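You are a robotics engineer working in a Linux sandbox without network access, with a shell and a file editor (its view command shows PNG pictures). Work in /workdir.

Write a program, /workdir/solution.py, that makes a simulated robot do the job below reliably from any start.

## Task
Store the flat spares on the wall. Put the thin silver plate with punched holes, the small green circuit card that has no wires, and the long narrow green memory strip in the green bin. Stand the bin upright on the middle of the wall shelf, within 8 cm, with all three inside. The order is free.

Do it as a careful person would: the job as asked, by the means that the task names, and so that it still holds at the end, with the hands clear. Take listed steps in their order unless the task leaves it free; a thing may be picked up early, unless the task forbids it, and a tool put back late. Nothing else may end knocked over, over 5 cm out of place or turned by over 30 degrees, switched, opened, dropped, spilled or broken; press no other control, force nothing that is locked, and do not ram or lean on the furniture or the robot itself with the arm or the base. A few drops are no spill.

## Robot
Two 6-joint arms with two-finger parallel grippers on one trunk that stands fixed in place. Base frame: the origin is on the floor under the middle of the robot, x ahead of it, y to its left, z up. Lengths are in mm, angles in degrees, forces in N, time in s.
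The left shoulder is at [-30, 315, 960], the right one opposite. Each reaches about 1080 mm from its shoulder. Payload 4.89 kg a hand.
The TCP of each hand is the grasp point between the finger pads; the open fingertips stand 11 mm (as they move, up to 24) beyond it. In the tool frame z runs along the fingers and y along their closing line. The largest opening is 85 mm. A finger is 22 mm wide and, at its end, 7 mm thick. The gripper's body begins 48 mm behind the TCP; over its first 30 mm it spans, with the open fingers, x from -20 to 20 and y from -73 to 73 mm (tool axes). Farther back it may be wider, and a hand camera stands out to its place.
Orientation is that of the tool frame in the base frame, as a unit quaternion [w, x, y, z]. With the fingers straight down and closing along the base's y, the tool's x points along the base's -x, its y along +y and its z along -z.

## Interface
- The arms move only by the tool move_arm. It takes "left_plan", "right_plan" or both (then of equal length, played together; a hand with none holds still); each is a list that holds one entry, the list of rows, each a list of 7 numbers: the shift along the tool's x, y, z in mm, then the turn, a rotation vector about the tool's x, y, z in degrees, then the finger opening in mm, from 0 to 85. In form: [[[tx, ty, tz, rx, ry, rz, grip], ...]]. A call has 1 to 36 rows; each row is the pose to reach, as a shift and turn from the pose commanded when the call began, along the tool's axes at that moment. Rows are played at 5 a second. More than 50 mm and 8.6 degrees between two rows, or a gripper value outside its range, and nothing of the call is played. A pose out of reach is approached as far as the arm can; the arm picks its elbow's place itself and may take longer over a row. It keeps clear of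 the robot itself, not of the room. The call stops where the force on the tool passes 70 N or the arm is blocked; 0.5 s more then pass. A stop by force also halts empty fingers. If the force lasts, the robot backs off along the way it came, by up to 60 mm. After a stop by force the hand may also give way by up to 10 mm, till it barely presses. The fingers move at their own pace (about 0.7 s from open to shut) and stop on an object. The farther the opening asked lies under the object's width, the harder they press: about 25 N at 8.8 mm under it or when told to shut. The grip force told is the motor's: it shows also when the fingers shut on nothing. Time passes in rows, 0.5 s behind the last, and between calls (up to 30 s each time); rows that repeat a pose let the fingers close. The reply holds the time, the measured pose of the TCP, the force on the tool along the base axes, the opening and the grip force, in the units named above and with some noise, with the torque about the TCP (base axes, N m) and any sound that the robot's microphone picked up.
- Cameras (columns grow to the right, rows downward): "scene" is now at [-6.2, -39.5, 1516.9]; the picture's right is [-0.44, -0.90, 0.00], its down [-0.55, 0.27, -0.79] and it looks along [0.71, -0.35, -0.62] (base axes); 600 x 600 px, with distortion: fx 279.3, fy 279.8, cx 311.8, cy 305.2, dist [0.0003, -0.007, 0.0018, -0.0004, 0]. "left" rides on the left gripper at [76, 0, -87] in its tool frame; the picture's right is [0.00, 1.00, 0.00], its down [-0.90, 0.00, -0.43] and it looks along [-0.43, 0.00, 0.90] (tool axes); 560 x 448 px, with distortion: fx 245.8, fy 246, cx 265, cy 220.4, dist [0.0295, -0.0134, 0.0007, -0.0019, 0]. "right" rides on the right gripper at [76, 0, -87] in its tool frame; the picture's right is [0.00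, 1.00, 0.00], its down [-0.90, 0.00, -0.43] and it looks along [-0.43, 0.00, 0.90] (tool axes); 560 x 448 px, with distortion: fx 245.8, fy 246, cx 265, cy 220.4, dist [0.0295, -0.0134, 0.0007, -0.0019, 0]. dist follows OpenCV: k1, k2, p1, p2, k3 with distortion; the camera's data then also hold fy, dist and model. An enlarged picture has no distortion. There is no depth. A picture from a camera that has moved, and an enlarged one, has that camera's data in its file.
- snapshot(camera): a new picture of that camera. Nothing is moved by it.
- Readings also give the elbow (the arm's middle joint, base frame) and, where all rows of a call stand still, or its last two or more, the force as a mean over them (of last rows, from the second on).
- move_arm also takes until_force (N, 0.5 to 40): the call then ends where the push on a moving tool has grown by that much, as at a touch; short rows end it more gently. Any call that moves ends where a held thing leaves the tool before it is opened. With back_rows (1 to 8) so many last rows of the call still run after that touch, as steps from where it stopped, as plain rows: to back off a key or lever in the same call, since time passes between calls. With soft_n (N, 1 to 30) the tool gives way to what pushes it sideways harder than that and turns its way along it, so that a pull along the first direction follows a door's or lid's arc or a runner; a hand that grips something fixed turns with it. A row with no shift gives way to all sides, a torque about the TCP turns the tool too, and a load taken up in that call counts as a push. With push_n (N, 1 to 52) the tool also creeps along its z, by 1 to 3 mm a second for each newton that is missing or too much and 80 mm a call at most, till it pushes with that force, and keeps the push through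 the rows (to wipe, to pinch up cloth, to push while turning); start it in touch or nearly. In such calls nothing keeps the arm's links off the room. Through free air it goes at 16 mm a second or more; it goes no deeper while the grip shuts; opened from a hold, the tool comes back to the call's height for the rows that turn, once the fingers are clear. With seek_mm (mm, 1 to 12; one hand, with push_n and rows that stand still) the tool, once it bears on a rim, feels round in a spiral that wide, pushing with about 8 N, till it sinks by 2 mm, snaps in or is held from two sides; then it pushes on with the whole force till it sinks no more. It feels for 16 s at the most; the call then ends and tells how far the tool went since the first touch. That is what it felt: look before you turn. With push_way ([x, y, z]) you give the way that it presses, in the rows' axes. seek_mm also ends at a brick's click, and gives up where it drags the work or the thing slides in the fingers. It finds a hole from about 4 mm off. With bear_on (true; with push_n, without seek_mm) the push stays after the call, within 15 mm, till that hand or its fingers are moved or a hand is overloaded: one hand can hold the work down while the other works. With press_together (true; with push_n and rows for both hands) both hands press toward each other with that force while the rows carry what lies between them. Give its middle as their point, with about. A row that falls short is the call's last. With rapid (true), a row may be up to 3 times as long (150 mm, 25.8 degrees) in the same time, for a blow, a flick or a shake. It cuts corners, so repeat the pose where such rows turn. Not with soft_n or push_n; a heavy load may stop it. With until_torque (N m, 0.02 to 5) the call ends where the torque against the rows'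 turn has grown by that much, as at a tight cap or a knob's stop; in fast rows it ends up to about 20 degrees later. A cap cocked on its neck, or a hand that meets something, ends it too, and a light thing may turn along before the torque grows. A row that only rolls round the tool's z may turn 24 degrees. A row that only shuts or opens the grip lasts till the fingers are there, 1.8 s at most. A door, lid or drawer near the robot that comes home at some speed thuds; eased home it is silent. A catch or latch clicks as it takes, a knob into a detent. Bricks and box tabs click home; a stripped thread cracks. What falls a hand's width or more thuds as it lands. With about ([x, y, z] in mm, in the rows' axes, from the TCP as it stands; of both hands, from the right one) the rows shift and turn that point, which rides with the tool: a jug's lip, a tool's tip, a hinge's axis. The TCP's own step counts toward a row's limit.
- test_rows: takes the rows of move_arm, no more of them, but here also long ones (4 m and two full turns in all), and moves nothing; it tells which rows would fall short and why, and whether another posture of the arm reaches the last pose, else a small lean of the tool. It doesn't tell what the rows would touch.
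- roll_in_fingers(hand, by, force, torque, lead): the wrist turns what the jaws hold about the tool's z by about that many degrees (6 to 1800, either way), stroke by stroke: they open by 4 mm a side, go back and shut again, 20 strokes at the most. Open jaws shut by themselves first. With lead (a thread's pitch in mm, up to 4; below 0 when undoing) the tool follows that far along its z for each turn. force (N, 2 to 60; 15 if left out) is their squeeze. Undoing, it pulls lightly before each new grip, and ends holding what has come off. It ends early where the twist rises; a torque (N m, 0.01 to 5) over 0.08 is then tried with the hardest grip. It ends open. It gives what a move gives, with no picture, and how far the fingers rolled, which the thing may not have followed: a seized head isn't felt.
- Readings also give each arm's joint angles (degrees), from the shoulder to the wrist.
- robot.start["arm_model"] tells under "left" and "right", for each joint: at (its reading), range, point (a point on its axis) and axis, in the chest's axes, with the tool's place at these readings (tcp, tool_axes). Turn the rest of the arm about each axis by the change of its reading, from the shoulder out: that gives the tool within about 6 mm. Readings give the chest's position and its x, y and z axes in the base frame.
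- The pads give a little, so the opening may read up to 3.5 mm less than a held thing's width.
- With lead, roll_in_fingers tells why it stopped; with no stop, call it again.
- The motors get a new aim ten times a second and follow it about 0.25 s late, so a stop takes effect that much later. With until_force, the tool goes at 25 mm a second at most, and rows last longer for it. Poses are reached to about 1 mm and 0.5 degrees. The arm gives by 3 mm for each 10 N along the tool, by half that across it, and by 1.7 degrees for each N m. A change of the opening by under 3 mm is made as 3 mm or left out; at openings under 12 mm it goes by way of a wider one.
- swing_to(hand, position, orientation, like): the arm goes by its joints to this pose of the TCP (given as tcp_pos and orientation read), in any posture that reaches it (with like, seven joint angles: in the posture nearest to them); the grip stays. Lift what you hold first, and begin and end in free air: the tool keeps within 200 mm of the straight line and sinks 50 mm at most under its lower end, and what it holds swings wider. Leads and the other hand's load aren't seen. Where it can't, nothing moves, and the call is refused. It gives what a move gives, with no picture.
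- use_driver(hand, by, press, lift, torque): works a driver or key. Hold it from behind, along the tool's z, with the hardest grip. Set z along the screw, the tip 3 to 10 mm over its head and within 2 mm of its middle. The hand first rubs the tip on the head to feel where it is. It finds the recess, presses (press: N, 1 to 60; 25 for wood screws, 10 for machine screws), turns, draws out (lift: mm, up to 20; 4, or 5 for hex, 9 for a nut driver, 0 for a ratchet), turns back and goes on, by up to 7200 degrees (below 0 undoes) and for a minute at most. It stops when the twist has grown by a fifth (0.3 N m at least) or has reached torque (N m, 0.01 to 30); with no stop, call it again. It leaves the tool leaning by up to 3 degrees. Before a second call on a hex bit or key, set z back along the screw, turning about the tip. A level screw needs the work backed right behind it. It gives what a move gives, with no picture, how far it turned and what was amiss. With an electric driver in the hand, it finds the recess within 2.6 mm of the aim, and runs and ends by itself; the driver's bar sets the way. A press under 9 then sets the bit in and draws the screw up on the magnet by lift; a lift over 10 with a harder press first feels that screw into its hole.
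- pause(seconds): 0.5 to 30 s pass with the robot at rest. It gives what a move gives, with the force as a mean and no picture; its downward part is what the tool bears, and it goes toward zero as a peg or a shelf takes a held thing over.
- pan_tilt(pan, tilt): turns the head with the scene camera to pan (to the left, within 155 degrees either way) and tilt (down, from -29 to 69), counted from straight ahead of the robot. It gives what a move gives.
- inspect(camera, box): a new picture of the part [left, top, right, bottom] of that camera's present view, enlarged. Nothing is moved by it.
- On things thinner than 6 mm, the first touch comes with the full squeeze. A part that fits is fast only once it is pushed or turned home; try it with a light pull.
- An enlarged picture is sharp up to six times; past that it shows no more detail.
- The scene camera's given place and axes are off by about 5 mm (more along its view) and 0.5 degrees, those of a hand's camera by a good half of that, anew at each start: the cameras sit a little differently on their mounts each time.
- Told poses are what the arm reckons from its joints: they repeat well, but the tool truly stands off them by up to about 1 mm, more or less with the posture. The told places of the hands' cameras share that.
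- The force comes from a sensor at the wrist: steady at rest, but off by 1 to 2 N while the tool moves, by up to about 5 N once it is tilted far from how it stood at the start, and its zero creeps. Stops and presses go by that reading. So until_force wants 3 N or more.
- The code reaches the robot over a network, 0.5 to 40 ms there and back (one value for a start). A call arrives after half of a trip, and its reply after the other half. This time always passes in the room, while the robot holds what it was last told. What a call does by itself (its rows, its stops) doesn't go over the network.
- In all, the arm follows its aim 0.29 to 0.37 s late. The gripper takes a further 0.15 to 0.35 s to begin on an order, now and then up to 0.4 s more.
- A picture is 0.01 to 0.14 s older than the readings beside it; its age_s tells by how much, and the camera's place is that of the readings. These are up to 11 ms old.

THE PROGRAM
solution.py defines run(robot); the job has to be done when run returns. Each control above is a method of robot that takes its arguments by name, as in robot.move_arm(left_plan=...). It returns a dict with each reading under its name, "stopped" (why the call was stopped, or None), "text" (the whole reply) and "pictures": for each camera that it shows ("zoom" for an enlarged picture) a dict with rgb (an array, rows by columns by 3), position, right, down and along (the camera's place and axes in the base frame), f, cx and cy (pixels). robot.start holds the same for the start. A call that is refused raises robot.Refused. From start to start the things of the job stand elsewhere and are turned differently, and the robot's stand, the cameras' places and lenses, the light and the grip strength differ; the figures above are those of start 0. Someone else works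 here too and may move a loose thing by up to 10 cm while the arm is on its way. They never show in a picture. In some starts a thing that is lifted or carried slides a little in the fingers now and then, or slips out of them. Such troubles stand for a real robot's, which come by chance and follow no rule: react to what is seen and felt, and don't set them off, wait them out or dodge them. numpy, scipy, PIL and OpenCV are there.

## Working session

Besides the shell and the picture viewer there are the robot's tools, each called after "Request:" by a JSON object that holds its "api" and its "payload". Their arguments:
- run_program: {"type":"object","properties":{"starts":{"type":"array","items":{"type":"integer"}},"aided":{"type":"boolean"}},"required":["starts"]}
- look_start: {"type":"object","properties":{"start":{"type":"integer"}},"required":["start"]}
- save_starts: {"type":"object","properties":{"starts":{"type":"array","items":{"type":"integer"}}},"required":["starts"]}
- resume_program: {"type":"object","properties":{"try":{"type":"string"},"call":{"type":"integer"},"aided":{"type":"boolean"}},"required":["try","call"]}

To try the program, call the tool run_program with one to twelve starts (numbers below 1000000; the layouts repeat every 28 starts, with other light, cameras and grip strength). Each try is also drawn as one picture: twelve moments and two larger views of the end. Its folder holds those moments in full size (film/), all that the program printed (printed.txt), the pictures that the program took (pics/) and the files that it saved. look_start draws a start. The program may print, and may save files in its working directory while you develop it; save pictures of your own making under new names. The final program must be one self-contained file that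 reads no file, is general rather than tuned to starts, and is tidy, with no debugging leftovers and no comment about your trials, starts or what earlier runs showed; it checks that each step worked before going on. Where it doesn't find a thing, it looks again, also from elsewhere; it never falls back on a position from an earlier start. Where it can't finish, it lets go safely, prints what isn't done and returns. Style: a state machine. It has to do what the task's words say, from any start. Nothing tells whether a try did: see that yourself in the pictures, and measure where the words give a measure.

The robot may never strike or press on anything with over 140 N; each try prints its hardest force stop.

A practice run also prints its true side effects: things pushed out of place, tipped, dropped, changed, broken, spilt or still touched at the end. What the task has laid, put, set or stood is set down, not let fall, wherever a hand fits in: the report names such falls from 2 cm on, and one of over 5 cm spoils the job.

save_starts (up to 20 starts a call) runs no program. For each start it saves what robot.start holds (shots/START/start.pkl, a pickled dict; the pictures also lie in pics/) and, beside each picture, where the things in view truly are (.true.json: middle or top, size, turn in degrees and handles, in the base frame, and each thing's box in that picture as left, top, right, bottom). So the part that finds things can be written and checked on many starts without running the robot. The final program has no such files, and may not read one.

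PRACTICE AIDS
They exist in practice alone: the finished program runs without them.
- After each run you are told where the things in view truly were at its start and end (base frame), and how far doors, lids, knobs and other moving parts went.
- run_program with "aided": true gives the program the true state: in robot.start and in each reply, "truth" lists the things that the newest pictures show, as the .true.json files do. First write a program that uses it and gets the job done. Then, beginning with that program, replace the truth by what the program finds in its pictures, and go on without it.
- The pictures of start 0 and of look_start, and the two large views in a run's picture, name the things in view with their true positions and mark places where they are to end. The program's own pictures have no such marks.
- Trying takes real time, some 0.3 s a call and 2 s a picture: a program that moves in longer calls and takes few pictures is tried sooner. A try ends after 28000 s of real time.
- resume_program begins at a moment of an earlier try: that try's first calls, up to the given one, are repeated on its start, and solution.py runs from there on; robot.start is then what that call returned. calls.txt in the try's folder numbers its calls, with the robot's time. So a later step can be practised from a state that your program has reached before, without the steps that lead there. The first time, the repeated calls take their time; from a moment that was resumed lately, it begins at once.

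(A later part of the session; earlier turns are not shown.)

Request:
{"api": "run_program", "payload": {"starts": [8,31,32,34,35,37,40,42,45,46,52,53], "aided": true}}

```text
start 8: the program ran to its end; ended at 387 s after 187 calls; force stops 0; side effects: none; picture: runs/018_start8/film.png
truly, at the start (base frame, mm): port plate middle [860.0, -181.0, 761.0], turned 142.0 degrees; board bin middle [608.0, -353.0, 802.0], turned -45.0 degrees; scrap card middle [385.0, -445.0, 766.0], turned -7.0 degrees; memory module middle [254.0, -623.0, 761.0], turned -46.0 degrees; parts shelf top [934.0, -693.0, 1198.0], turned -135.0 degrees
truly, at the end (base frame, mm): port plate middle [944.0, -690.0, 1203.0], turned 136.0 degrees; board bin middle [939.0, -692.0, 1240.0], turned -45.0 degrees; scrap card middle [965.0, -668.0, 1214.0], turned -136.0 degrees; memory module middle [934.0, -699.0, 1206.0], turned 45.0 degrees; parts shelf top [934.0, -693.0, 1198.0], turned -135.0 degrees
truly, parts that move: supply rocker switch turns from -11 (shut) to 11 (open) degrees: -11 at the start, -11 to -11 on the way, -11 at the end; supply fan wheel turns from 0 (shut) to 360 (open) degrees: 0 at the start, 0 to 0 on the way, 0 at the end
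Done: all three spares are in the bin on the shelf.
findS surv chooP measE apprP shifP apprP gripP apprP apprP shifP apprP gripP carrP layP checP chooP measE apprP shifP apprP gripP carrP layP checP chooP measE apprP shifP apprP shifP apprP shifP apprP shifP apprP shifP apprP gripP carrP layP checP chooP checC apprB gripB carrB stanB checB fini

start 31: the program ran to its end; ended at 315 s after 153 calls; force stops 0; side effects: none; picture: runs/018_start31/film.png
truly, at the start (base frame, mm): port plate middle [522.0, 85.0, 761.0], turned 160.0 degrees; board bin middle [430.0, -170.0, 802.0], turned 0.0 degrees; scrap card middle [506.0, -331.0, 766.0], turned 158.0 degrees; memory module middle [412.0, -454.0, 761.0], turned 16.0 degrees; parts shelf top [900.0, -180.0, 1198.0], turned -90.0 degrees
truly, at the end (base frame, mm): port plate middle [897.0, -176.0, 1203.0], turned 179.0 degrees; board bin middle [897.0, -180.0, 1240.0], turned 0.0 degrees; scrap card middle [899.0, -147.0, 1214.0], turned -91.0 degrees; memory module middle [897.0, -190.0, 1206.0], turned -90.0 degrees; parts shelf top [900.0, -180.0, 1198.0], turned -90.0 degrees
truly, parts that move: supply rocker switch turns from -11 (shut) to 11 (open) degrees: -11 at the start, -11 to -11 on the way, -11 at the end; ctrl key slides from 0 (shut) to 4 (open) mm: -0 at the start, -0 to -0 on the way, -0 at the end; shift key slides from 0 (shut) to 4 (open) mm: -0 at the start, -0 to -0 on the way, -0 at the end; compact computer power key slides from 0 (shut) to 3 (open) mm: -0 at the start, -0 to -0 on the way, -0 at the end
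Done: all three spares are in the bin on the shelf.
findS surv chooP measE apprP shifP apprP gripP carrP layP checP chooP measE apprP shifP apprP shifP apprP gripP carrP layP checP chooP measE findE apprP shifP apprP shifP apprP gripP carrP layP checP chooP checC apprB gripB carrB stanB checB fini

start 32: the program ran to its end; ended at 296 s after 137 calls; force stops 0; side effects: none; picture: runs/018_start32/film.png
truly, at the start (base frame, mm): port plate middle [423.0, 99.0, 761.0], turned 33.0 degrees; board bin middle [430.0, -170.0, 802.0], turned 0.0 degrees; scrap card middle [391.0, -616.0, 766.0], turned 93.0 degrees; memory module middle [379.0, -505.0, 761.0], turned 37.0 degrees; parts shelf top [900.0, -180.0, 1198.0], turned -90.0 degrees
truly, at the end (base frame, mm): port plate middle [903.0, -180.0, 1203.0], turned 0.0 degrees; board bin middle [900.0, -178.0, 1240.0], turned 0.0 degrees; scrap card middle [901.0, -212.0, 1214.0], turned 89.0 degrees; memory module middle [901.0, -167.0, 1206.0], turned -91.0 degrees
truly, parts that move: supply rocker switch turns from -11 (shut) to 11 (open) degrees: -11 at the start, -11 to -11 on the way, -11 at the end
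Done: all three spares are in the bin on the shelf.
findS surv chooP measE apprP shifP apprP apprP shifP apprP gripP carrP layP checP chooP measE apprP shifP apprP gripP carrP layP checP chooP measE apprP shifP apprP gripP carrP layP checP chooP checC apprB gripB carrB stanB checB fini

start 34: the program ran to its end; ended at 300 s after 143 calls; force stops 0; side effects: none; picture: runs/018_start34/film.png
truly, at the start (base frame, mm): port plate middle [443.0, 155.0, 761.0], turned 135.0 degrees; board bin middle [430.0, -170.0, 802.0], turned 0.0 degrees; scrap card middle [465.0, -406.0, 766.0], turned -105.0 degrees; memory module middle [333.0, -500.0, 761.0], turned -67.0 degrees; parts shelf top [900.0, -180.0, 1198.0], turned -90.0 degrees
truly, at the end (base frame, mm): port plate middle [900.0, -183.0, 1203.0], turned 0.0 degrees; board bin middle [899.0, -185.0, 1240.0], turned 0.0 degrees; scrap card middle [903.0, -153.0, 1214.0], turned -88.0 degrees; memory module middle [904.0, -198.0, 1206.0], turned 90.0 degrees
truly, parts that move: supply rocker switch turns from -11 (shut) to 11 (open) degrees: -11 at the start, -11 to -11 on the way, -11 at the end; supply fan wheel turns from 0 (shut) to 360 (open) degrees: 0 at the start, 0 to 0 on the way, 0 at the end
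Done: all three spares are in the bin on the shelf.
findS surv chooP measE apprP shifP apprP apprP shifP apprP gripP carrP layP checP chooP measE apprP shifP apprP gripP carrP layP checP chooP measE apprP shifP apprP gripP carrP layP checP chooP checC apprB gripB carrB stanB checB fini

start 35: the program ran to its end; ended at 348 s after 235 calls; force stops 0; side effects: none; picture: runs/018_start35/film.png
truly, at the start (base frame, mm): port plate middle [442.0, 84.0, 761.0], turned 128.0 degrees; board bin middle [430.0, -170.0, 802.0], turned 0.0 degrees; scrap card middle [449.0, -399.0, 766.0], turned -23.0 degrees; memory module middle [345.0, -406.0, 761.0], turned 63.0 degrees; parts shelf top [900.0, -180.0, 1198.0], turned -90.0 degrees
truly, at the end (base frame, mm): port plate middle [434.0, -165.0, 765.0], turned -180.0 degrees; board bin middle [430.0, -170.0, 802.0], turned 0.0 degrees; scrap card middle [449.0, -399.0, 766.0], turned -23.0 degrees; memory module middle [433.0, -180.0, 768.0], turned 90.0 degrees; parts shelf top [900.0, -180.0, 1198.0], turned -90.0 degrees
truly, parts that move: supply rocker switch turns from -11 (shut) to 11 (open) degrees: -11 at the start, -11 to -11 on the way, -11 at the end
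Not done: the circuit card wasn't seen in the bin; the bin doesn't stand on the middle of the shelf
findS surv chooP measE apprP shifP apprP gripP carrP layP checP chooP measE apprP shifP apprP gripP carrP layP checP chooP measE apprP apprP apprP apprP apprP apprP apprP apprP apprP apprP apprP apprP apprP apprP apprP apprP apprP apprP apprP apprP fini

start 37: the program ran to its end; ended at 114 s after 62 calls; force stops 0; side effects: none; picture: runs/018_start37/film.png
truly, at the start (base frame, mm): port plate middle [815.0, -119.0, 761.0], turned 162.0 degrees; board bin middle [608.0, -353.0, 802.0], turned -45.0 degrees; scrap card middle [419.0, -637.0, 766.0], turned 46.0 degrees; memory module middle [381.0, -457.0, 761.0], turned 76.0 degrees; parts shelf top [934.0, -693.0, 1198.0], turned -135.0 degrees
truly, at the end (base frame, mm): port plate middle [815.0, -119.0, 761.0], turned 162.0 degrees; board bin middle [608.0, -353.0, 802.0], turned -45.0 degrees; scrap card middle [419.0, -637.0, 766.0], turned 46.0 degrees; memory module middle [381.0, -457.0, 761.0], turned 76.0 degrees
The wall shelf is nowhere to be seen.
Not done: the silver plate wasn't seen in the bin; the memory strip wasn't seen in the bin; the circuit card wasn't seen in the bin; the bin doesn't stand on the middle of the shelf
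findS fini

start 40: the program ran to its end; ended at 542 s after 284 calls; force stops 0; side effects: none; picture: runs/018_start40/film.png
truly, at the start (base frame, mm): port plate middle [426.0, 232.0, 761.0], turned 40.0 degrees; board bin middle [380.0, -120.0, 802.0], turned 0.0 degrees; scrap card middle [419.0, -599.0, 766.0], turned -53.0 degrees; memory module middle [446.0, -430.0, 761.0], turned 97.0 degrees; parts shelf top [850.0, -130.0, 1198.0], turned -90.0 degrees
truly, at the end (base frame, mm): port plate middle [382.0, -121.0, 765.0], turned 0.0 degrees; board bin middle [380.0, -120.0, 802.0], turned 0.0 degrees; scrap card middle [419.0, -599.0, 766.0], turned -53.0 degrees; memory module middle [480.0, -340.0, 761.0], turned 96.0 degrees; parts shelf top [850.0, -130.0, 1198.0], turned -90.0 degrees
truly, parts that move: supply rocker switch turns from -11 (shut) to 11 (open) degrees: -11 at the start, -11 to -11 on the way, -11 at the end; supply fan wheel turns from 0 (shut) to 360 (open) degrees: 0 at the start, 0 to 0 on the way, 0 at the end; ctrl key slides from 0 (shut) to 4 (open) mm: -0 at the start, -0 to -0 on the way, -0 at the end; shift key slides from 0 (shut) to 4 (open) mm: -0 at the start, -0 to -0 on the way, -0 at the end; caps key slides from 0 (shut) to 4 (open) mm: -0 at the start, -0 to -0 on the way, -0 at the end
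Not done: the memory strip wasn't seen in the bin; the circuit card wasn't seen in the bin; the bin doesn't stand on the middle of the shelf
findS surv chooP measE apprP shifP apprP gripP carrP layP checP chooP measE findE apprP slidP apprP slidP apprP slidP apprP slidP apprP slidP apprP slidP apprP slidP apprP slidP apprP slidP apprP slidP apprP slidP apprP slidP apprP slidP apprP slidP apprP slidP apprP slidP apprP slidP apprP slidP apprP slidP apprP slidP fini

start 42: the program ran to its end; ended at 328 s after 163 calls; force stops 0; side effects: none; picture: runs/018_start42/film.png
truly, at the start (base frame, mm): port plate middle [315.0, 266.0, 761.0], turned 87.0 degrees; board bin middle [380.0, -120.0, 802.0], turned 0.0 degrees; scrap card middle [316.0, -560.0, 766.0], turned -155.0 degrees; memory module middle [373.0, -382.0, 761.0], turned 1.0 degrees
truly, at the end (base frame, mm): port plate middle [855.0, -129.0, 1203.0], turned 179.0 degrees; board bin middle [853.0, -132.0, 1240.0], turned 0.0 degrees; memory module middle [854.0, -142.0, 1206.0], turned 89.0 degrees
truly, parts that move: supply rocker switch turns from -11 (shut) to 11 (open) degrees: -11 at the start, -11 to -11 on the way, -11 at the end; scrap scale tare button slides from 0 (shut) to 2 (open) mm: -0 at the start, -0 to -0 on the way, -0 at the end; compact computer power key slides from 0 (shut) to 3 (open) mm: -0 at the start, -0 to -0 on the way, -0 at the end
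Done: all three spares are in the bin on the shelf.
findS surv chooP measE apprP shifP apprP gripP apprP apprP shifP apprP gripP carrP layP checP chooP measE findE apprP shifP apprP gripP carrP layP checP chooP measE apprP shifP apprP gripP carrP layP checP chooP checC apprB gripB carrB stanB checB fini

start 45: the program ran to its end; ended at 275 s after 130 calls; force stops 0; side effects: none; picture: runs/018_start45/film.png
truly, at the start (base frame, mm): port plate middle [358.0, 176.0, 761.0], turned 31.0 degrees; board bin middle [430.0, -70.0, 802.0], turned 0.0 degrees; scrap card middle [344.0, -288.0, 766.0], turned -140.0 degrees; memory module middle [455.0, -345.0, 761.0], turned -85.0 degrees; parts shelf top [900.0, -80.0, 1198.0], turned -90.0 degrees
truly, at the end (base frame, mm): port plate middle [901.0, -83.0, 1203.0], turned 0.0 degrees; board bin middle [899.0, -80.0, 1240.0], turned 0.0 degrees; scrap card middle [902.0, -116.0, 1214.0], turned -91.0 degrees; memory module middle [902.0, -71.0, 1206.0], turned -89.0 degrees
truly, parts that move: compact computer power key slides from 0 (shut) to 3 (open) mm: -0 at the start, -0 to -0 on the way, -0 at the end
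Done: all three spares are in the bin on the shelf.
findS surv chooP measE apprP shifP apprP gripP carrP layP checP chooP measE findE apprP shifP apprP gripP carrP layP checP chooP measE apprP shifP apprP gripP carrP layP checP chooP checC apprB gripB carrB stanB checB fini

start 46: the program ran to its end; ended at 331 s after 152 calls; force stops 0; side effects: none; picture: runs/018_start46/film.png
truly, at the start (base frame, mm): port plate middle [331.0, 259.0, 761.0], turned 27.0 degrees; board bin middle [380.0, -120.0, 802.0], turned 0.0 degrees; scrap card middle [306.0, -525.0, 766.0], turned 63.0 degrees; memory module middle [288.0, -324.0, 761.0], turned -97.0 degrees; parts shelf top [850.0, -130.0, 1198.0], turned -90.0 degrees
truly, at the end (base frame, mm): port plate middle [853.0, -122.0, 1203.0], turned -179.0 degrees; board bin middle [852.0, -124.0, 1240.0], turned 0.0 degrees; memory module middle [849.0, -133.0, 1206.0], turned 90.0 degrees
truly, parts that move: supply rocker switch turns from -11 (shut) to 11 (open) degrees: -11 at the start, -11 to -11 on the way, -11 at the end; scrap scale tare button slides from 0 (shut) to 2 (open) mm: -0 at the start, -0 to -0 on the way, -0 at the end; supply fan wheel turns from 0 (shut) to 360 (open) degrees: 0 at the start, 0 to 0 on the way, 0 at the end; compact computer power key slides from 0 (shut) to 3 (open) mm: -0 at the start, -0 to -0 on the way, -0 at the end; ctrl key slides from 0 (shut) to 4 (open) mm: -0 at the start, -0 to -0 on the way, -0 at the end; shift key slides from 0 (shut) to 4 (open) mm: -0 at the start, -0 to -0 on the way, -0 at the end; caps key slides from 0 (shut) to 4 (open) mm: -0 at the start, -0 to -0 on the way, -0 at the end; sys key slides from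 0 (shut) to 4 (open) mm: -0 at the start, -0 to -0 on the way, -0 at the end
Done: all three spares are in the bin on the shelf.
findS surv chooP measE apprP shifP apprP apprP shifP apprP gripP carrP layP checP chooP measE findE apprP shifP apprP gripP carrP layP checP chooP measE apprP shifP apprP gripP carrP layP checP chooP checC apprB gripB carrB stanB checB fini

start 52: the program ran to its end; ended at 370 s after 176 calls; force stops 0; side effects: none; picture: runs/018_start52/film.png
truly, at the start (base frame, mm): port plate middle [775.0, -86.0, 761.0], turned -120.0 degrees; board bin middle [608.0, -353.0, 802.0], turned -45.0 degrees; scrap card middle [453.0, -471.0, 766.0], turned -109.0 degrees; memory module middle [380.0, -414.0, 761.0], turned -137.0 degrees; parts shelf top [934.0, -693.0, 1198.0], turned -135.0 degrees
truly, at the end (base frame, mm): port plate middle [934.0, -690.0, 1203.0], turned 135.0 degrees; board bin middle [931.0, -690.0, 1240.0], turned -45.0 degrees; scrap card middle [905.0, -718.0, 1214.0], turned -136.0 degrees; memory module middle [936.0, -684.0, 1206.0], turned -136.0 degrees; parts shelf top [934.0, -693.0, 1198.0], turned -135.0 degrees
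truly, parts that move: supply rocker switch turns from -11 (shut) to 11 (open) degrees: -11 at the start, -11 to -11 on the way, -11 at the end; ctrl key slides from 0 (shut) to 4 (open) mm: -0 at the start, -0 to -0 on the way, -0 at the end; shift key slides from 0 (shut) to 4 (open) mm: -0 at the start, -0 to -0 on the way, -0 at the end; caps key slides from 0 (shut) to 4 (open) mm: -0 at the start, -0 to -0 on the way, -0 at the end; sys key slides from 0 (shut) to 4 (open) mm: -0 at the start, -0 to -0 on the way, -0 at the end; tab key slides from 0 (shut) to 4 (open) mm: -0 at the start, -0 to -0 on the way, -0 at the end; tick key slides from 0 (shut) to 4 (open) mm: -0 at the start, -0 to -0 on the way, -0 at the end; a key slides from 0 (shut) to 4 (open) mm: -0 at the start, -0 to -0 on the way, -0 at the end
Done: all three spares are in the bin on the shelf.
findS surv chooP measE apprP shifP apprP apprP shifP apprP gripP carrP layP checP chooP measE findE apprP shifP apprP shifP apprP gripP carrP layP checP chooP measE apprP shifP apprP shifP apprP gripP carrP layP checP chooP checC apprB gripB carrB stanB checB fini

start 53: the program ran to its end; ended at 505 s after 361 calls; force stops 0; side effects: none; picture: runs/018_start53/film.png
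truly, at the start (base frame, mm): port plate middle [469.0, 72.0, 761.0], turned -123.0 degrees; board bin middle [380.0, -120.0, 802.0], turned 0.0 degrees; scrap card middle [456.0, -327.0, 766.0], turned 169.0 degrees; memory module middle [296.0, -319.0, 761.0], turned 112.0 degrees; parts shelf top [850.0, -130.0, 1198.0], turned -90.0 degrees
truly, at the end (base frame, mm): port plate middle [469.0, 72.0, 761.0], turned -123.0 degrees; board bin middle [380.0, -120.0, 802.0], turned 0.0 degrees; scrap card middle [456.0, -327.0, 766.0], turned 169.0 degrees; memory module middle [326.0, -324.0, 761.0], turned 111.0 degrees; parts shelf top [850.0, -130.0, 1198.0], turned -90.0 degrees
truly, parts that move: supply rocker switch turns from -11 (shut) to 11 (open) degrees: -11 at the start, -11 to -11 on the way, -11 at the end; scrap scale tare button slides from 0 (shut) to 2 (open) mm: -0 at the start, -0 to -0 on the way, -0 at the end; supply fan wheel turns from 0 (shut) to 360 (open) degrees: 0 at the start, 0 to 0 on the way, 0 at the end
The silver plate lies where no hand gets at it.
Not done: the silver plate wasn't seen in the bin; the memory strip wasn't seen in the bin; the circuit card wasn't seen in the bin; the bin doesn't stand on the middle of the shelf
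findS surv chooP measE findE apprP chooP measE apprP slidP apprP slidP apprP slidP apprP slidP apprP slidP apprP slidP apprP slidP apprP slidP apprP slidP apprP slidP apprP slidP apprP slidP apprP slidP apprP slidP apprP slidP apprP slidP apprP slidP apprP slidP apprP slidP apprP slidP fini
```

```bash
cd /workdir && wc -l src/*.py && cat build.sh && ls runs | tail -30 && cat src/1_head.py
```

```text
  124 src/1_head.py
  306 src/2_see.py
  268 src/3_move.py
  320 src/4_plan.py
  527 src/5_job.py
 1545 total
#!/bin/bash
# build.sh [final]
cd /workdir; cat src/[1-5]_*.py > solution.py; [ "$1" = final ] || cat dev/trace.py >> solution.py; python3 -m py_compile solution.py && wc -l solution.py
015_start16
015_start2
016_start0
016_start10
016_start11
016_start13
016_start15
016_start2
016_start5
016_start8
017_start0
017_start11
017_start15
017_start16
017_start2
017_start22
017_start27
017_start8
018_start31
018_start32
018_start34
018_start35
018_start37
018_start40
018_start42
018_start45
018_start46
018_start52
018_start53
018_start8
"""Put three flat spares in the green bin and stand the bin on the middle of the wall shelf.

The fingers can't get under a thing that lies flat, and a hold on its bare edge is too slight to
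carry it by. So each part is first drawn to an edge of the bench, and taken where it juts out.

Lengths are in mm, angles in degrees, forces in N; places are in the robot's base frame.
The file runs from seeing (View, find_*, fit_*) over moving (Kinematics, Arm) and planning
(Planner) to the state machine (Job).
"""
from collections import Counter
from dataclasses import dataclass, replace
from enum import Enum, auto
from functools import cached_property, lru_cache
from itertools import islice, product

import cv2
import numpy as np
from scipy.ndimage import binary_closing, binary_erosion, map_coordinates
from scipy.optimize import minimize
from scipy.spatial.transform import Rotation


# ------------------------------------------------------------------ the things of the job

@dataclass(frozen=True)
class Part:
    """A flat spare, with u along it and v across it, both from its middle."""
    name: str
    length: float
    width: float
    height: float
    inset: float            # of its middle from the bench's edge, as it juts over it
    squeeze: float          # how far under the width the fingers are told to shut
    marks: tuple            # its holes or components, as (u0, u1, v0, v1)
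    silver: bool = False
    lopsided: bool = False  # its weight is toward -u, so that end has to stay on the bench


PLATE = Part("silver plate", 158, 48, 3, inset=22, squeeze=6, silver=True,
             marks=((-67, -55, -17, -4), (-67, -55, 4, 17), (-41, 11, -17, -4), (-41, -9, 4, 17),
                    (24, 38, -15, 16), (49, 64, -15, 16)))
STRIP = Part("memory strip", 133, 30, 2.5, inset=22, squeeze=5,
             marks=((-64, 64, -15, -11.5), *((u - 5.5, u + 5.5, -4, 9) for u in range(-56, 57, 16))))
CARD = Part("circuit card", 85, 55, 13, inset=15, squeeze=6, lopsided=True,
            marks=((-38, -26, -20, 20), (-19, 3, -11, 11), (25, 32, -10, -3), (15, 22, 8, 16)))
PARTS = (PLATE, STRIP, CARD)

BIN_LENGTH, BIN_WIDTH, BIN_HEIGHT, BIN_WALL, BIN_CORNER = 200, 150, 85, 3, 12
SHELF_LENGTH, SHELF_DEPTH, SHELF_THICKNESS = 600, 200, 18
USUAL_BENCH_HEIGHT = 750  # only seeds the fit that measures the bench


# ------------------------------------------------------------------ geometry

UP = np.array([0.0, 0.0, 1.0])


def turn(axis, angle):
    return Rotation.from_euler(axis, angle, degrees=True).as_matrix()


def wrap(angle, period=360):
    return (angle + period / 2) % period - period / 2


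def heading(angle):
    return np.array([np.cos(np.radians(angle)), np.sin(np.radians(angle)), 0.0])


def bearing(vector):
    return float(np.degrees(np.arctan2(vector[1], vector[0])))


@dataclass(frozen=True)
class Place:
    """Where a thing lies: the middle of its underside, the way its length points, its tilts."""
    at: np.ndarray
    yaw: float
    pitch: float = 0.0
    roll: float = 0.0
    score: float = 0.0

    @cached_property
    def axes(self):
        return turn("ZYX", (self.yaw, self.pitch, self.roll))

    @property
    def tilt(self):
        return float(np.hypot(self.pitch, self.roll))

    def to_base(self, points):
        return self.at + np.asarray(points) @ self.axes.T

    def to_local(self, points):
        return (np.asarray(points) - self.at) @ self.axes

    def near(self, other, distance, angle):
        return (np.linalg.norm((self.at - other.at)[:2]) < distance
                and abs(wrap(self.yaw - other.yaw, 180)) < angle)


@dataclass(frozen=True)
class Edge(Place):
    """A place on an edge of the bench, with its second axis pointing in over the bench."""
    spots: tuple = ()  # where along it the edge has been seen whole, with room to either side

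    def inset(self, points):
        return self.to_local(points)[..., 1]


def climb(score, place, steps):
    """The best-scoring place near the given one. Steps: x, y, z, yaw, pitch, roll; 0 holds one."""
    simplex = np.array([row for row in np.diag(np.array(steps, float)) if row.any()])

    def varied(amounts):
        change = amounts @ simplex
        return Place(place.at + change[:3], *(change[3:] + (place.yaw, place.pitch, place.roll)))

    start = np.vstack([np.zeros(len(simplex)), np.eye(len(simplex))])
    best = minimize(lambda amounts: -score(varied(amounts)), start[0], method="Nelder-Mead",
                    options=dict(initial_simplex=start, xatol=0.03, fatol=1e-4))
    return replace(varied(best.x), score=-best.fun)
```

```bash
cd /workdir && cat src/5_job.py
```

```text
# ------------------------------------------------------------------ the state machine

class State(Enum):
    FIND_SHELF = auto()
    SURVEY = auto()
    FIND_BIN = auto()
    CHOOSE_PART = auto()
    FIND_PART = auto()
    MEASURE_EDGE = auto()
    FIND_BENCH_END = auto()
    APPROACH_PART = auto()
    SLIDE_PART = auto()
    SHIFT_PART = auto()
    GRIP_PART = auto()
    CARRY_PART = auto()
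    LAY_PART = auto()
    CHECK_PART = auto()
    CHECK_CONTENTS = auto()
    APPROACH_BIN = auto()
    GRIP_BIN = auto()
    CARRY_BIN = auto()
    STAND_BIN = auto()
    CHECK_BIN = auto()
    RECOVER = auto()
    FINISH = auto()


MOST_VISITS = 20  # of one state for one thing
MOST_ROUNDS = 3   # of tries at one part
MOST_RECOVERIES = 6


class Job:
    """Each state is the method of its name: it does one step, checks it and gives the next state."""

    def __init__(self, robot):
        self.robot = robot
        self.world = World()
        self.arms = [Arm(robot, "left"), Arm(robot, "right")]
        self.planner = Planner(self.world, self.arms)
        self.first_views = [arm.view_of(robot.start["pictures"][arm.side]) for arm in self.arms]
        self.arm = self.arms[1]   # the one at work
        self.part = None          # the part being stored
        self.hold = None          # how it is taken,
        self.lay = None           # and laid down
        self.carry = None         # how the bin is carried
        self.way_back = None      # for the thing in the hand: poses over and at a place for it, its overhang
        self.mistaken = []        # places where a closer look didn't show the part
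        self.put_off = Counter()  # how often each part has been left for later
        self.bin_fell = False

    def run(self):
        state, visits = State.FIND_SHELF, Counter()
        while state:
            visits[state, self.part] += 1
            if visits[state, self.part] > (MOST_RECOVERIES if state == State.RECOVER else MOST_VISITS):
                state = State.FINISH
            try:
                state = getattr(self, state.name.lower())()
            except (Blocked, self.robot.Refused) as trouble:
                print(f"{state.name}: {trouble}")
                state = None if state == State.FINISH else State.RECOVER
        self.report()

    def report(self):
        undone = [f"the {part.name} wasn't seen in the bin" for part in PARTS if part not in self.world.stored]
        if not self.world.shelved:
            undone.append("the bin doesn't stand on the middle of the shelf")
        print("Not done: " + "; ".join(undone) if undone else "Done: all three spares are in the bin on the shelf.")

    # ---- shared steps: moving

    def rise(self, arm):
        hover = self.world.hover(arm.pose)
        if arm.pose.at[2] < hover.at[2] - 20 and not (arm.move(hover) or arm.move(hover)):
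            raise Blocked(f"the {arm.side} hand can't rise")

    def go(self, arm, pose, opening=WIDE_OPEN):
        """Take an empty hand up and over to a pose."""
        self.rise(arm)
        arm.opening = opening
        if not arm.travel(pose):
            raise Blocked(f"the {arm.side} hand didn't get through")

    def park(self, but=None):
        for arm in self.arms:
            if arm is not but and not arm.is_at(arm.rest):
                self.go(arm, arm.rest)

    def pick(self, ways, batch=200):
        """The plan of a cheap way that the robot can go, or None. Its arm is put to work."""
        for _ in range(5):
            for way in sorted(islice(ways, batch), key=lambda way: way.cost)[:10]:
                self.park(but=way.arm)
                if way.arm.can_visit(way.poses):
                    self.arm = way.arm
                    return way.plan
        return None

    def put_back(self):
        """Set whatever the hand holds down where it came from, and let go of it."""
        arm = self.arm
        if not arm.holds():
            return
        above, down, overhang = self.way_back
        if np.linalg.norm(arm.pose.at - down.at) > 10:
            arm.move(arm.pose.at_height(above.at[2]))
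            arm.travel(above, step=25)
        if not arm.set_down(arm.pose.at_height(down.at[2]), 20, overhang) and arm.holds():
            raise Blocked(f"the {arm.side} hand can't set down what it holds")
        arm.set_fingers(min(arm.read("gripper_width") + FINGER_PLAY, WIDE_OPEN))
        arm.move(arm.pose.shifted(60 * UP))

    # ---- shared steps: looking

    def look_down_at(self, spot, height, side=FRONT):
        pose = self.pick(self.planner.lookouts(spot, height, side))
        if pose is None:
            return None
        self.go(self.arm, pose)
        return self.arm.look(self.world.on_bench(spot))

    def look_with_head(self, pan, tilt, bench_spot=None):
        self.park()
        self.robot.pan_tilt(pan=float(np.clip(pan, -150, 150)), tilt=float(tilt))
        return View(self.robot.snapshot(camera="scene")["pictures"]["scene"], bench_spot)

    def look_at_wall(self, arm, spot):
        """A view toward a spot on the wall from that arm's raised hand; with no arm, from the head."""
        if arm is None:
            return self.look_with_head(bearing(spot), 25)
        pose = self.pick(self.planner.wall_lookouts(arm, spot))
        if pose is None:
            return None
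        self.go(arm, pose)
        return arm.look()

    def nearest_first(self, spot):
        return sorted(self.arms, key=lambda arm: np.linalg.norm(arm.kinematics.base - spot))

    def views_of_bench(self, first_spot):
        """Ever more (view, spot) of the bench: round a spot, then all along its front, then from the head."""
        row = [self.world.edges[FRONT].to_base((along, 190, 0)) for along in (0, 280, -280, -560)]
        row.sort(key=lambda spot: np.linalg.norm(spot - first_spot))
        for spot in [first_spot] + row:
            view = self.look_down_at(spot, 280)
            if view:
                yield view, spot
        for spot in row[:2]:
            yield self.look_with_head(bearing(spot), 50, spot), spot

    def note_bin(self, view):
        """Update the bin's place on the bench from a view; True if the view shows it."""
        known = self.world.bin
        place = known and fit_bin([view], self.world.level(known))
        if not place or place.score < BIN_MATCH:
            place = find_bin(view, self.world.bench_height)
        if not place or place.score < BIN_MATCH:
            return False
        self.world.bin = replace(place, yaw=known.yaw + wrap(place.yaw - known.yaw, 180)) if known else place
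        return True

    def note_edges(self, view):
        """Correct the edges whose faces the view shows."""
        world = self.world
        for side, known in world.edges.items():
            seen = known.inset(view.position) < -30 and find_edge(view, world.level(known), 10)
            if seen:
                world.edges[side] = replace(seen, spots=known.spots)

    def note_bench(self, view):
        """Update the bench's map from a view, and leave the bin and the floor out of the view."""
        world = self.world
        outline = fit_bin([view], world.level(world.bin))
        view.hide((outline if outline.score > BIN_MATCH else world.level(world.bin)).to_base(bin_corners(5)))
        for edge in world.edges.values():
            view.hide_beyond(world.level(edge))
        world.bench.update(view, world.bench_height)

    # ---- states: getting to know the room

    def find_shelf(self):
        """Look toward the wall till two cameras agree on where the shelf is."""
        spot, sightings = 1000 * heading(self.robot.start["head pan, tilt"][0]), {}
        for sweep, arm in product((0, 0, -30, 30, -60, 60), (None, *self.nearest_first(spot))):
            view = self.look_at_wall(arm, turn("z", sweep) @ spot)
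            shelf = view and find_shelf(view, self.world.bench_height)
            if shelf:
                sightings[arm], spot = shelf, shelf.at
                alike = [other for other in sightings.values() if other.near(shelf, 70, 6)]
                if len(alike) > 1:
                    self.world.shelf = max(alike, key=lambda place: place.score)
                    return State.SURVEY
        print("The wall shelf is nowhere to be seen.")
        return State.FINISH

    def survey(self):
        """Get rough places of the bench's front edge, the bin and the parts."""
        world, shelf, views = self.world, self.world.shelf, self.first_views
        showing = [view for view in views + [View(self.robot.start["pictures"]["scene"])] if self.note_bin(view)]
        if showing:
            world.bin = fit_bin(showing, world.bin, (1, 1, 1, 0.5, 0, 0))
            world.bench_height = world.bin.at[2]
        guess = Place(world.on_bench(shelf.to_base(shelf.to_local(np.zeros(3)) * (0, 0.6, 0))), shelf.yaw)
        for sweep in (0, 30, -30):
            front = find_edge(self.look_with_head(bearing(guess.at) + sweep, 40, guess.at), guess, 300)
            if front:
                world.edges[FRONT] = front
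                break
        else:
            print("The bench under the shelf is nowhere to be seen.")
            return State.FINISH
        if not showing:
            return State.FIND_BIN
        for view in views:
            self.note_bench(view)
        for part in PARTS:
            fits = [PartMatcher(view, part).find(world.bin.at, 600) for view in views]
            place = max(fits, key=lambda fit: fit.score)
            if place.score > PART_MATCH:
                world.lying[part] = place
        return State.CHOOSE_PART

    def find_bin(self):
        middle = self.world.edges[FRONT].to_base((0, 200, 0))
        if any(self.note_bin(view) for view, _ in self.views_of_bench(middle)):
            return State.CHOOSE_PART
        print("The green bin is nowhere to be seen standing on the bench.")
        return State.FINISH

    def choose_part(self):
        world = self.world
        waiting = [part for part in PARTS if part not in world.stored and self.put_off[part] < MOST_ROUNDS]
        self.part = min(waiting, key=lambda part: self.put_off[part], default=None)
        world.misses, self.mistaken = [], []
        if self.part is None:
            return State.CHECK_CONTENTS
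        return State.MEASURE_EDGE if self.part in world.lying else State.FIND_PART

    def leave_for_later(self, why):
        print(f"The {self.part.name} {why}.")
        self.put_off[self.part] += 1
        return State.CHOOSE_PART

    # ---- states: a part goes into the bin

    def find_part(self):
        world, part = self.world, self.part
        for view, spot in self.views_of_bench(world.lying.pop(part, world.bin).at):
            self.note_bin(view)
            self.note_bench(view)
            for wrong in self.mistaken[1:]:
                view.hide(world.level(wrong).to_base(footprint(part.length, part.width, part.length)))
            place = PartMatcher(view, part).find(world.on_bench(spot), 330)
            if place.score > PART_MATCH:
                world.lying[part] = place
                return State.MEASURE_EDGE
        return self.leave_for_later("is nowhere to be seen")

    def measure_edge(self):
        world = self.world
        rough = world.level(world.edges[FRONT])
        along = rough.to_local(world.lying[self.part].at)[0]
        for share, beyond in ((0.6, 60), (0.3, 60), (0, 30)):
            view = self.look_down_at(rough.to_base((share * along, -beyond, 0)), 250)
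            front = view and find_edge(view, rough, 50)
            if front:
                world.edges[FRONT] = front
                return State.FIND_BENCH_END if self.planner.is_hemmed_in(self.part) else State.APPROACH_PART
        return self.leave_for_later("can't be gripped, as the bench's edge isn't to be seen")

    def find_bench_end(self):
        """The front edge won't serve: look ever farther out for the bench's end on the part's side."""
        world, front = self.world, self.world.level(self.world.edges[FRONT])
        along = front.to_local(world.lying[self.part].at)[0]
        side = RIGHT if along > 0 else LEFT
        for out in () if side in world.edges else (200, 350, 500):
            spot = front.to_base((along + side * out, 150, 0))
            view = self.look_down_at(spot, 250, side)
            end = view and find_edge(view, Place(spot - side * 120 * heading(front.yaw), front.yaw + 90 * side), 100)
            if end:
                world.edges[side] = end
                break
        return State.APPROACH_PART

    def plan_hold(self):
        """Plan how to take hold of the part as it lies; gives the state that does it, or None."""
        part, place = self.part, self.world.level(self.world.lying[self.part])
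        steps = [(State.GRIP_PART, self.planner.part_grips), (State.SHIFT_PART, self.planner.part_shifts),
                 (State.SLIDE_PART, self.planner.part_slides)]
        for state, ways in steps:
            self.hold = self.pick(ways(part, place), batch=12)
            if self.hold:
                return state
        return None

    def approach_part(self):
        world, part = self.world, self.part
        expected = world.level(world.lying[part])
        if self.plan_hold():
            self.go(self.arm, world.hover(self.hold.pose))
            view = self.arm.look(expected.at)
        else:
            view = self.look_down_at(expected.at, 200)
        if view:
            self.note_edges(view)
            self.note_bench(view)
        place = view and PartMatcher(view, part).identify(expected.at, 130)
        if not place:
            self.mistaken.append(expected)
            return State.FIND_PART
        if world.bench_doubt > 12:
            world.bench_height, world.bench_doubt = place.at[2], 12
        world.lying[part] = replace(place, at=view.on_level(view.project(place.at), world.bench_height)[0])
        state = self.plan_hold()
        if state is None:
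            return self.leave_for_later("lies where no hand gets at it")
        in_sight = np.linalg.norm(self.arm.pose.at - world.hover(self.hold.pose).at) < 60
        return state if in_sight else State.APPROACH_PART

    def reach_down(self):
        """Lower the fingers till they touch; gives how far above the planned pose, or None."""
        arm, hold = self.arm, self.hold
        self.go(arm, self.world.hover(hold.pose), hold.opening)
        return arm.lower_to_touch(hold.pose, self.world.bench_doubt + 8)

    def hold_missed(self):
        self.world.misses.append(self.hold.pose)
        self.arm.set_fingers(self.hold.opening)
        self.rise(self.arm)
        return State.APPROACH_PART

    def part_in_hand(self):
        pose, hold = self.arm.pose, self.hold
        middle = pose.to_base((hold.place.at - hold.pose.at) @ hold.pose.axes)
        return Place(middle, hold.place.yaw + pose.yaw - hold.pose.yaw)

    def part_drawn_along(self):
        """Expect the part where the hand has taken it, and go and look."""
        self.world.lying[self.part] = self.part_in_hand()
        self.rise(self.arm)
        return State.APPROACH_PART

    def slide_part(self):
        arm, hold = self.arm, self.hold
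        early = self.reach_down()
        if early is None or early > self.part.height + self.world.bench_doubt:
            return self.hold_missed()
        arm.press_along(hold.end.at_height(arm.pose.at[2]), 8)
        self.world.misses.append(hold.pose)  # counts only if the part has stayed where it was
        return self.part_drawn_along()

    def shift_part(self):
        world, arm, part, hold = self.world, self.arm, self.part, self.hold
        early = self.reach_down()
        if early is None or early > world.bench_doubt + 5:
            return self.hold_missed()
        arm.set_fingers(part.width - part.squeeze, press_down=4)
        if not arm.holds(part.width):
            return self.hold_missed()
        world.bench_height, world.bench_doubt = world.bench_height + early, 4
        level = arm.pose.at[2]
        self.way_back = arm.pose, arm.pose, 0
        poses = [hold.pose_at(place).at_height(level + SKIM) for place in glide([hold.place, *hold.stations])]
        arm.pass_through(poses + [hold.end.at_height(level + 2)], step=15)
        arm.set_fingers(hold.opening)
        return self.part_drawn_along()

    def grip_part(self):
        world, arm, part, hold = self.world, self.arm, self.part, self.hold
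        self.go(arm, world.hover(hold.pose), hold.opening)
        down = arm.move(hold.pose, step=20, until_force=4)
        if down:
            overhang = hold.overhang(part)
            self.way_back = world.aloft(hold.end, overhang), hold.end.at_height(hold.pose.at[2]), overhang
            arm.set_fingers(part.width - part.squeeze)
        return State.CARRY_PART if down and arm.holds(part.width) else self.hold_missed()

    def part_lost(self):
        """The part has left the fingers: it is to be looked for in the bin, then under the hand."""
        print(f"The {self.part.name} slipped out of the fingers.")
        self.world.lying[self.part] = self.part_in_hand()
        return State.CHECK_PART

    def carry_part(self):
        world, arm, part = self.world, self.arm, self.part
        above, _, overhang = self.way_back
        arm.pass_through([*map(self.hold.pose_at, self.hold.stations), above], step=20)
        for _ in range(4):
            if not arm.holds():
                return self.part_lost()
            lay, expected = self.pick(self.planner.part_lays(arm, part, self.hold)), world.level(world.bin)
            if lay is None:
                raise Blocked("the bin is out of this hand's reach")
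            if arm.pose.at[2] > above.at[2] - 10 and arm.travel(world.aloft(lay, overhang)):
                view = arm.look(expected.at)
                view.hide(self.part_in_hand().to_base(footprint(part.length + 20, part.width + 12, part.length)))
                if self.note_bin(view) and world.bin.near(expected, 20, 8):
                    self.lay = lay.riding(expected, world.bin)
                    return State.LAY_PART
        raise Blocked("the bin isn't under the hand")

    def lay_part(self):
        world, arm, part = self.world, self.arm, self.part
        pile = sum(other.height for other in world.stored)
        arm.move(self.lay.at_height(arm.pose.at[2]))
        rests = arm.holds() and arm.set_down(self.lay.shifted(pile / 2 * UP), 8 + pile / 2, self.hold.overhang(part))
        if not arm.holds():
            return self.part_lost()
        if not rests:
            raise Blocked(f"the {part.name} didn't come down on the bin's floor")
        arm.move(arm.pose.shifted(UP))
        arm.set_fingers(part.width + RELEASE_PLAY)
        self.rise(arm)
        world.lying[part] = world.bin
        return State.CHECK_PART

    def check_part(self):
        world, part = self.world, self.part
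        view = self.look_down_at(world.bin.at, 200)
        if not (view and self.note_bin(view)):
            return State.FIND_BIN
        if not shows_in_bin(view, part, world.bin):
            return State.FIND_PART
        world.stored.add(part)
        del world.lying[part]
        return State.CHOOSE_PART

    # ---- states: the bin goes onto the shelf

    def check_contents(self):
        """See that the bin is there and that no part has got out of it. After a fall, look all round."""
        world = self.world
        for view, spot in islice(self.views_of_bench(world.bin.at), 4 if self.bin_fell else 1):
            if not self.note_bin(view) and spot is world.bin.at:
                return State.FIND_BIN
            covered = [part for part in world.stored if not shows_in_bin(view, part, world.bin)]
            self.note_bench(view)
            for part in covered:
                place = PartMatcher(view, part).identify(world.on_bench(spot), 300)
                if place:
                    world.stored.remove(part)
                    world.lying[part] = place
                    return State.CHOOSE_PART
        self.bin_fell = False
        return State.APPROACH_BIN

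    def approach_bin(self):
        world = self.world
        self.carry = self.pick(self.planner.bin_carries())
        if self.carry is None:
            print("No grip on the bin reaches the shelf.")
            return State.FINISH
        self.go(self.arm, self.carry.approach, WALL_OPENING)
        place = fit_bin([self.arm.look(world.bin.at)], world.bin)
        if place.score > 0.5 and place.near(world.bin, 18, 8):
            return State.GRIP_BIN
        return State.CHECK_BIN if world.bin_is_up else State.CHECK_CONTENTS

    def grip_bin(self):
        arm, carry = self.arm, self.carry
        if arm.move(carry.grip, until_force=4):
            self.way_back = carry.grip.at_height(carry.lifted.at[2]), carry.grip, 0
            arm.set_fingers(0)
            if arm.holds(BIN_WALL):
                return State.CARRY_BIN
            arm.set_fingers(WALL_OPENING)
        arm.move(carry.approach)
        return State.CHECK_BIN if self.world.bin_is_up else State.CHECK_CONTENTS

    def bin_lost(self):
        print("The bin slipped out of the fingers.")
        self.bin_fell = True
        self.arm.set_fingers(WALL_OPENING)
        self.arm.move(self.arm.pose.drawn_back(80))
        return State.CHECK_BIN

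    def carry_bin(self):
        arm, carry = self.arm, self.carry
        short = carry.over_shelf.shifted(-30 * heading(self.world.shelf.yaw + 90))
        there = (arm.move(carry.lifted, step=30) and arm.travel(short, step=30)
                 and arm.move(carry.over_shelf, until_force=6))
        if not arm.holds():
            return self.bin_lost()
        if not there:
            raise Blocked("the bin didn't get over the shelf")
        return State.STAND_BIN

    def stand_bin(self):
        arm = self.arm
        rests = arm.set_down(self.carry.stand, 25)
        if not arm.holds():
            return self.bin_lost()
        if not rests:
            raise Blocked("the bin didn't come down on the shelf")
        arm.set_fingers(WALL_OPENING)
        arm.move(arm.pose.drawn_back(100), step=15)
        return State.CHECK_BIN

    def check_bin(self):
        world, shelf = self.world, self.world.shelf
        guesses = [Place(shelf.to_base((along, 0, 0)), shelf.yaw) for along in (0, -120, 120)]
        for arm in (*self.nearest_first(shelf.at), None):
            view = self.look_at_wall(arm, shelf.at)
            place = view and max((fit_bin([view], guess) for guess in guesses), key=lambda fit: fit.score)
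            if place and place.score > BIN_MATCH:
                world.bin, world.shelved = place, place.near(shelf, 50, 90)
                return State.FINISH if world.shelved else State.APPROACH_BIN
        return State.FIND_BIN

    # ---- states: trouble and the end

    def recover(self):
        self.put_back()
        self.rise(self.arm)
        if not self.world.edges:
            return State.FIND_SHELF
        return State.CHECK_BIN if self.carry else State.FIND_BIN

    def finish(self):
        self.put_back()
        self.park()
        return None


def run(robot):
    Job(robot).run()
```

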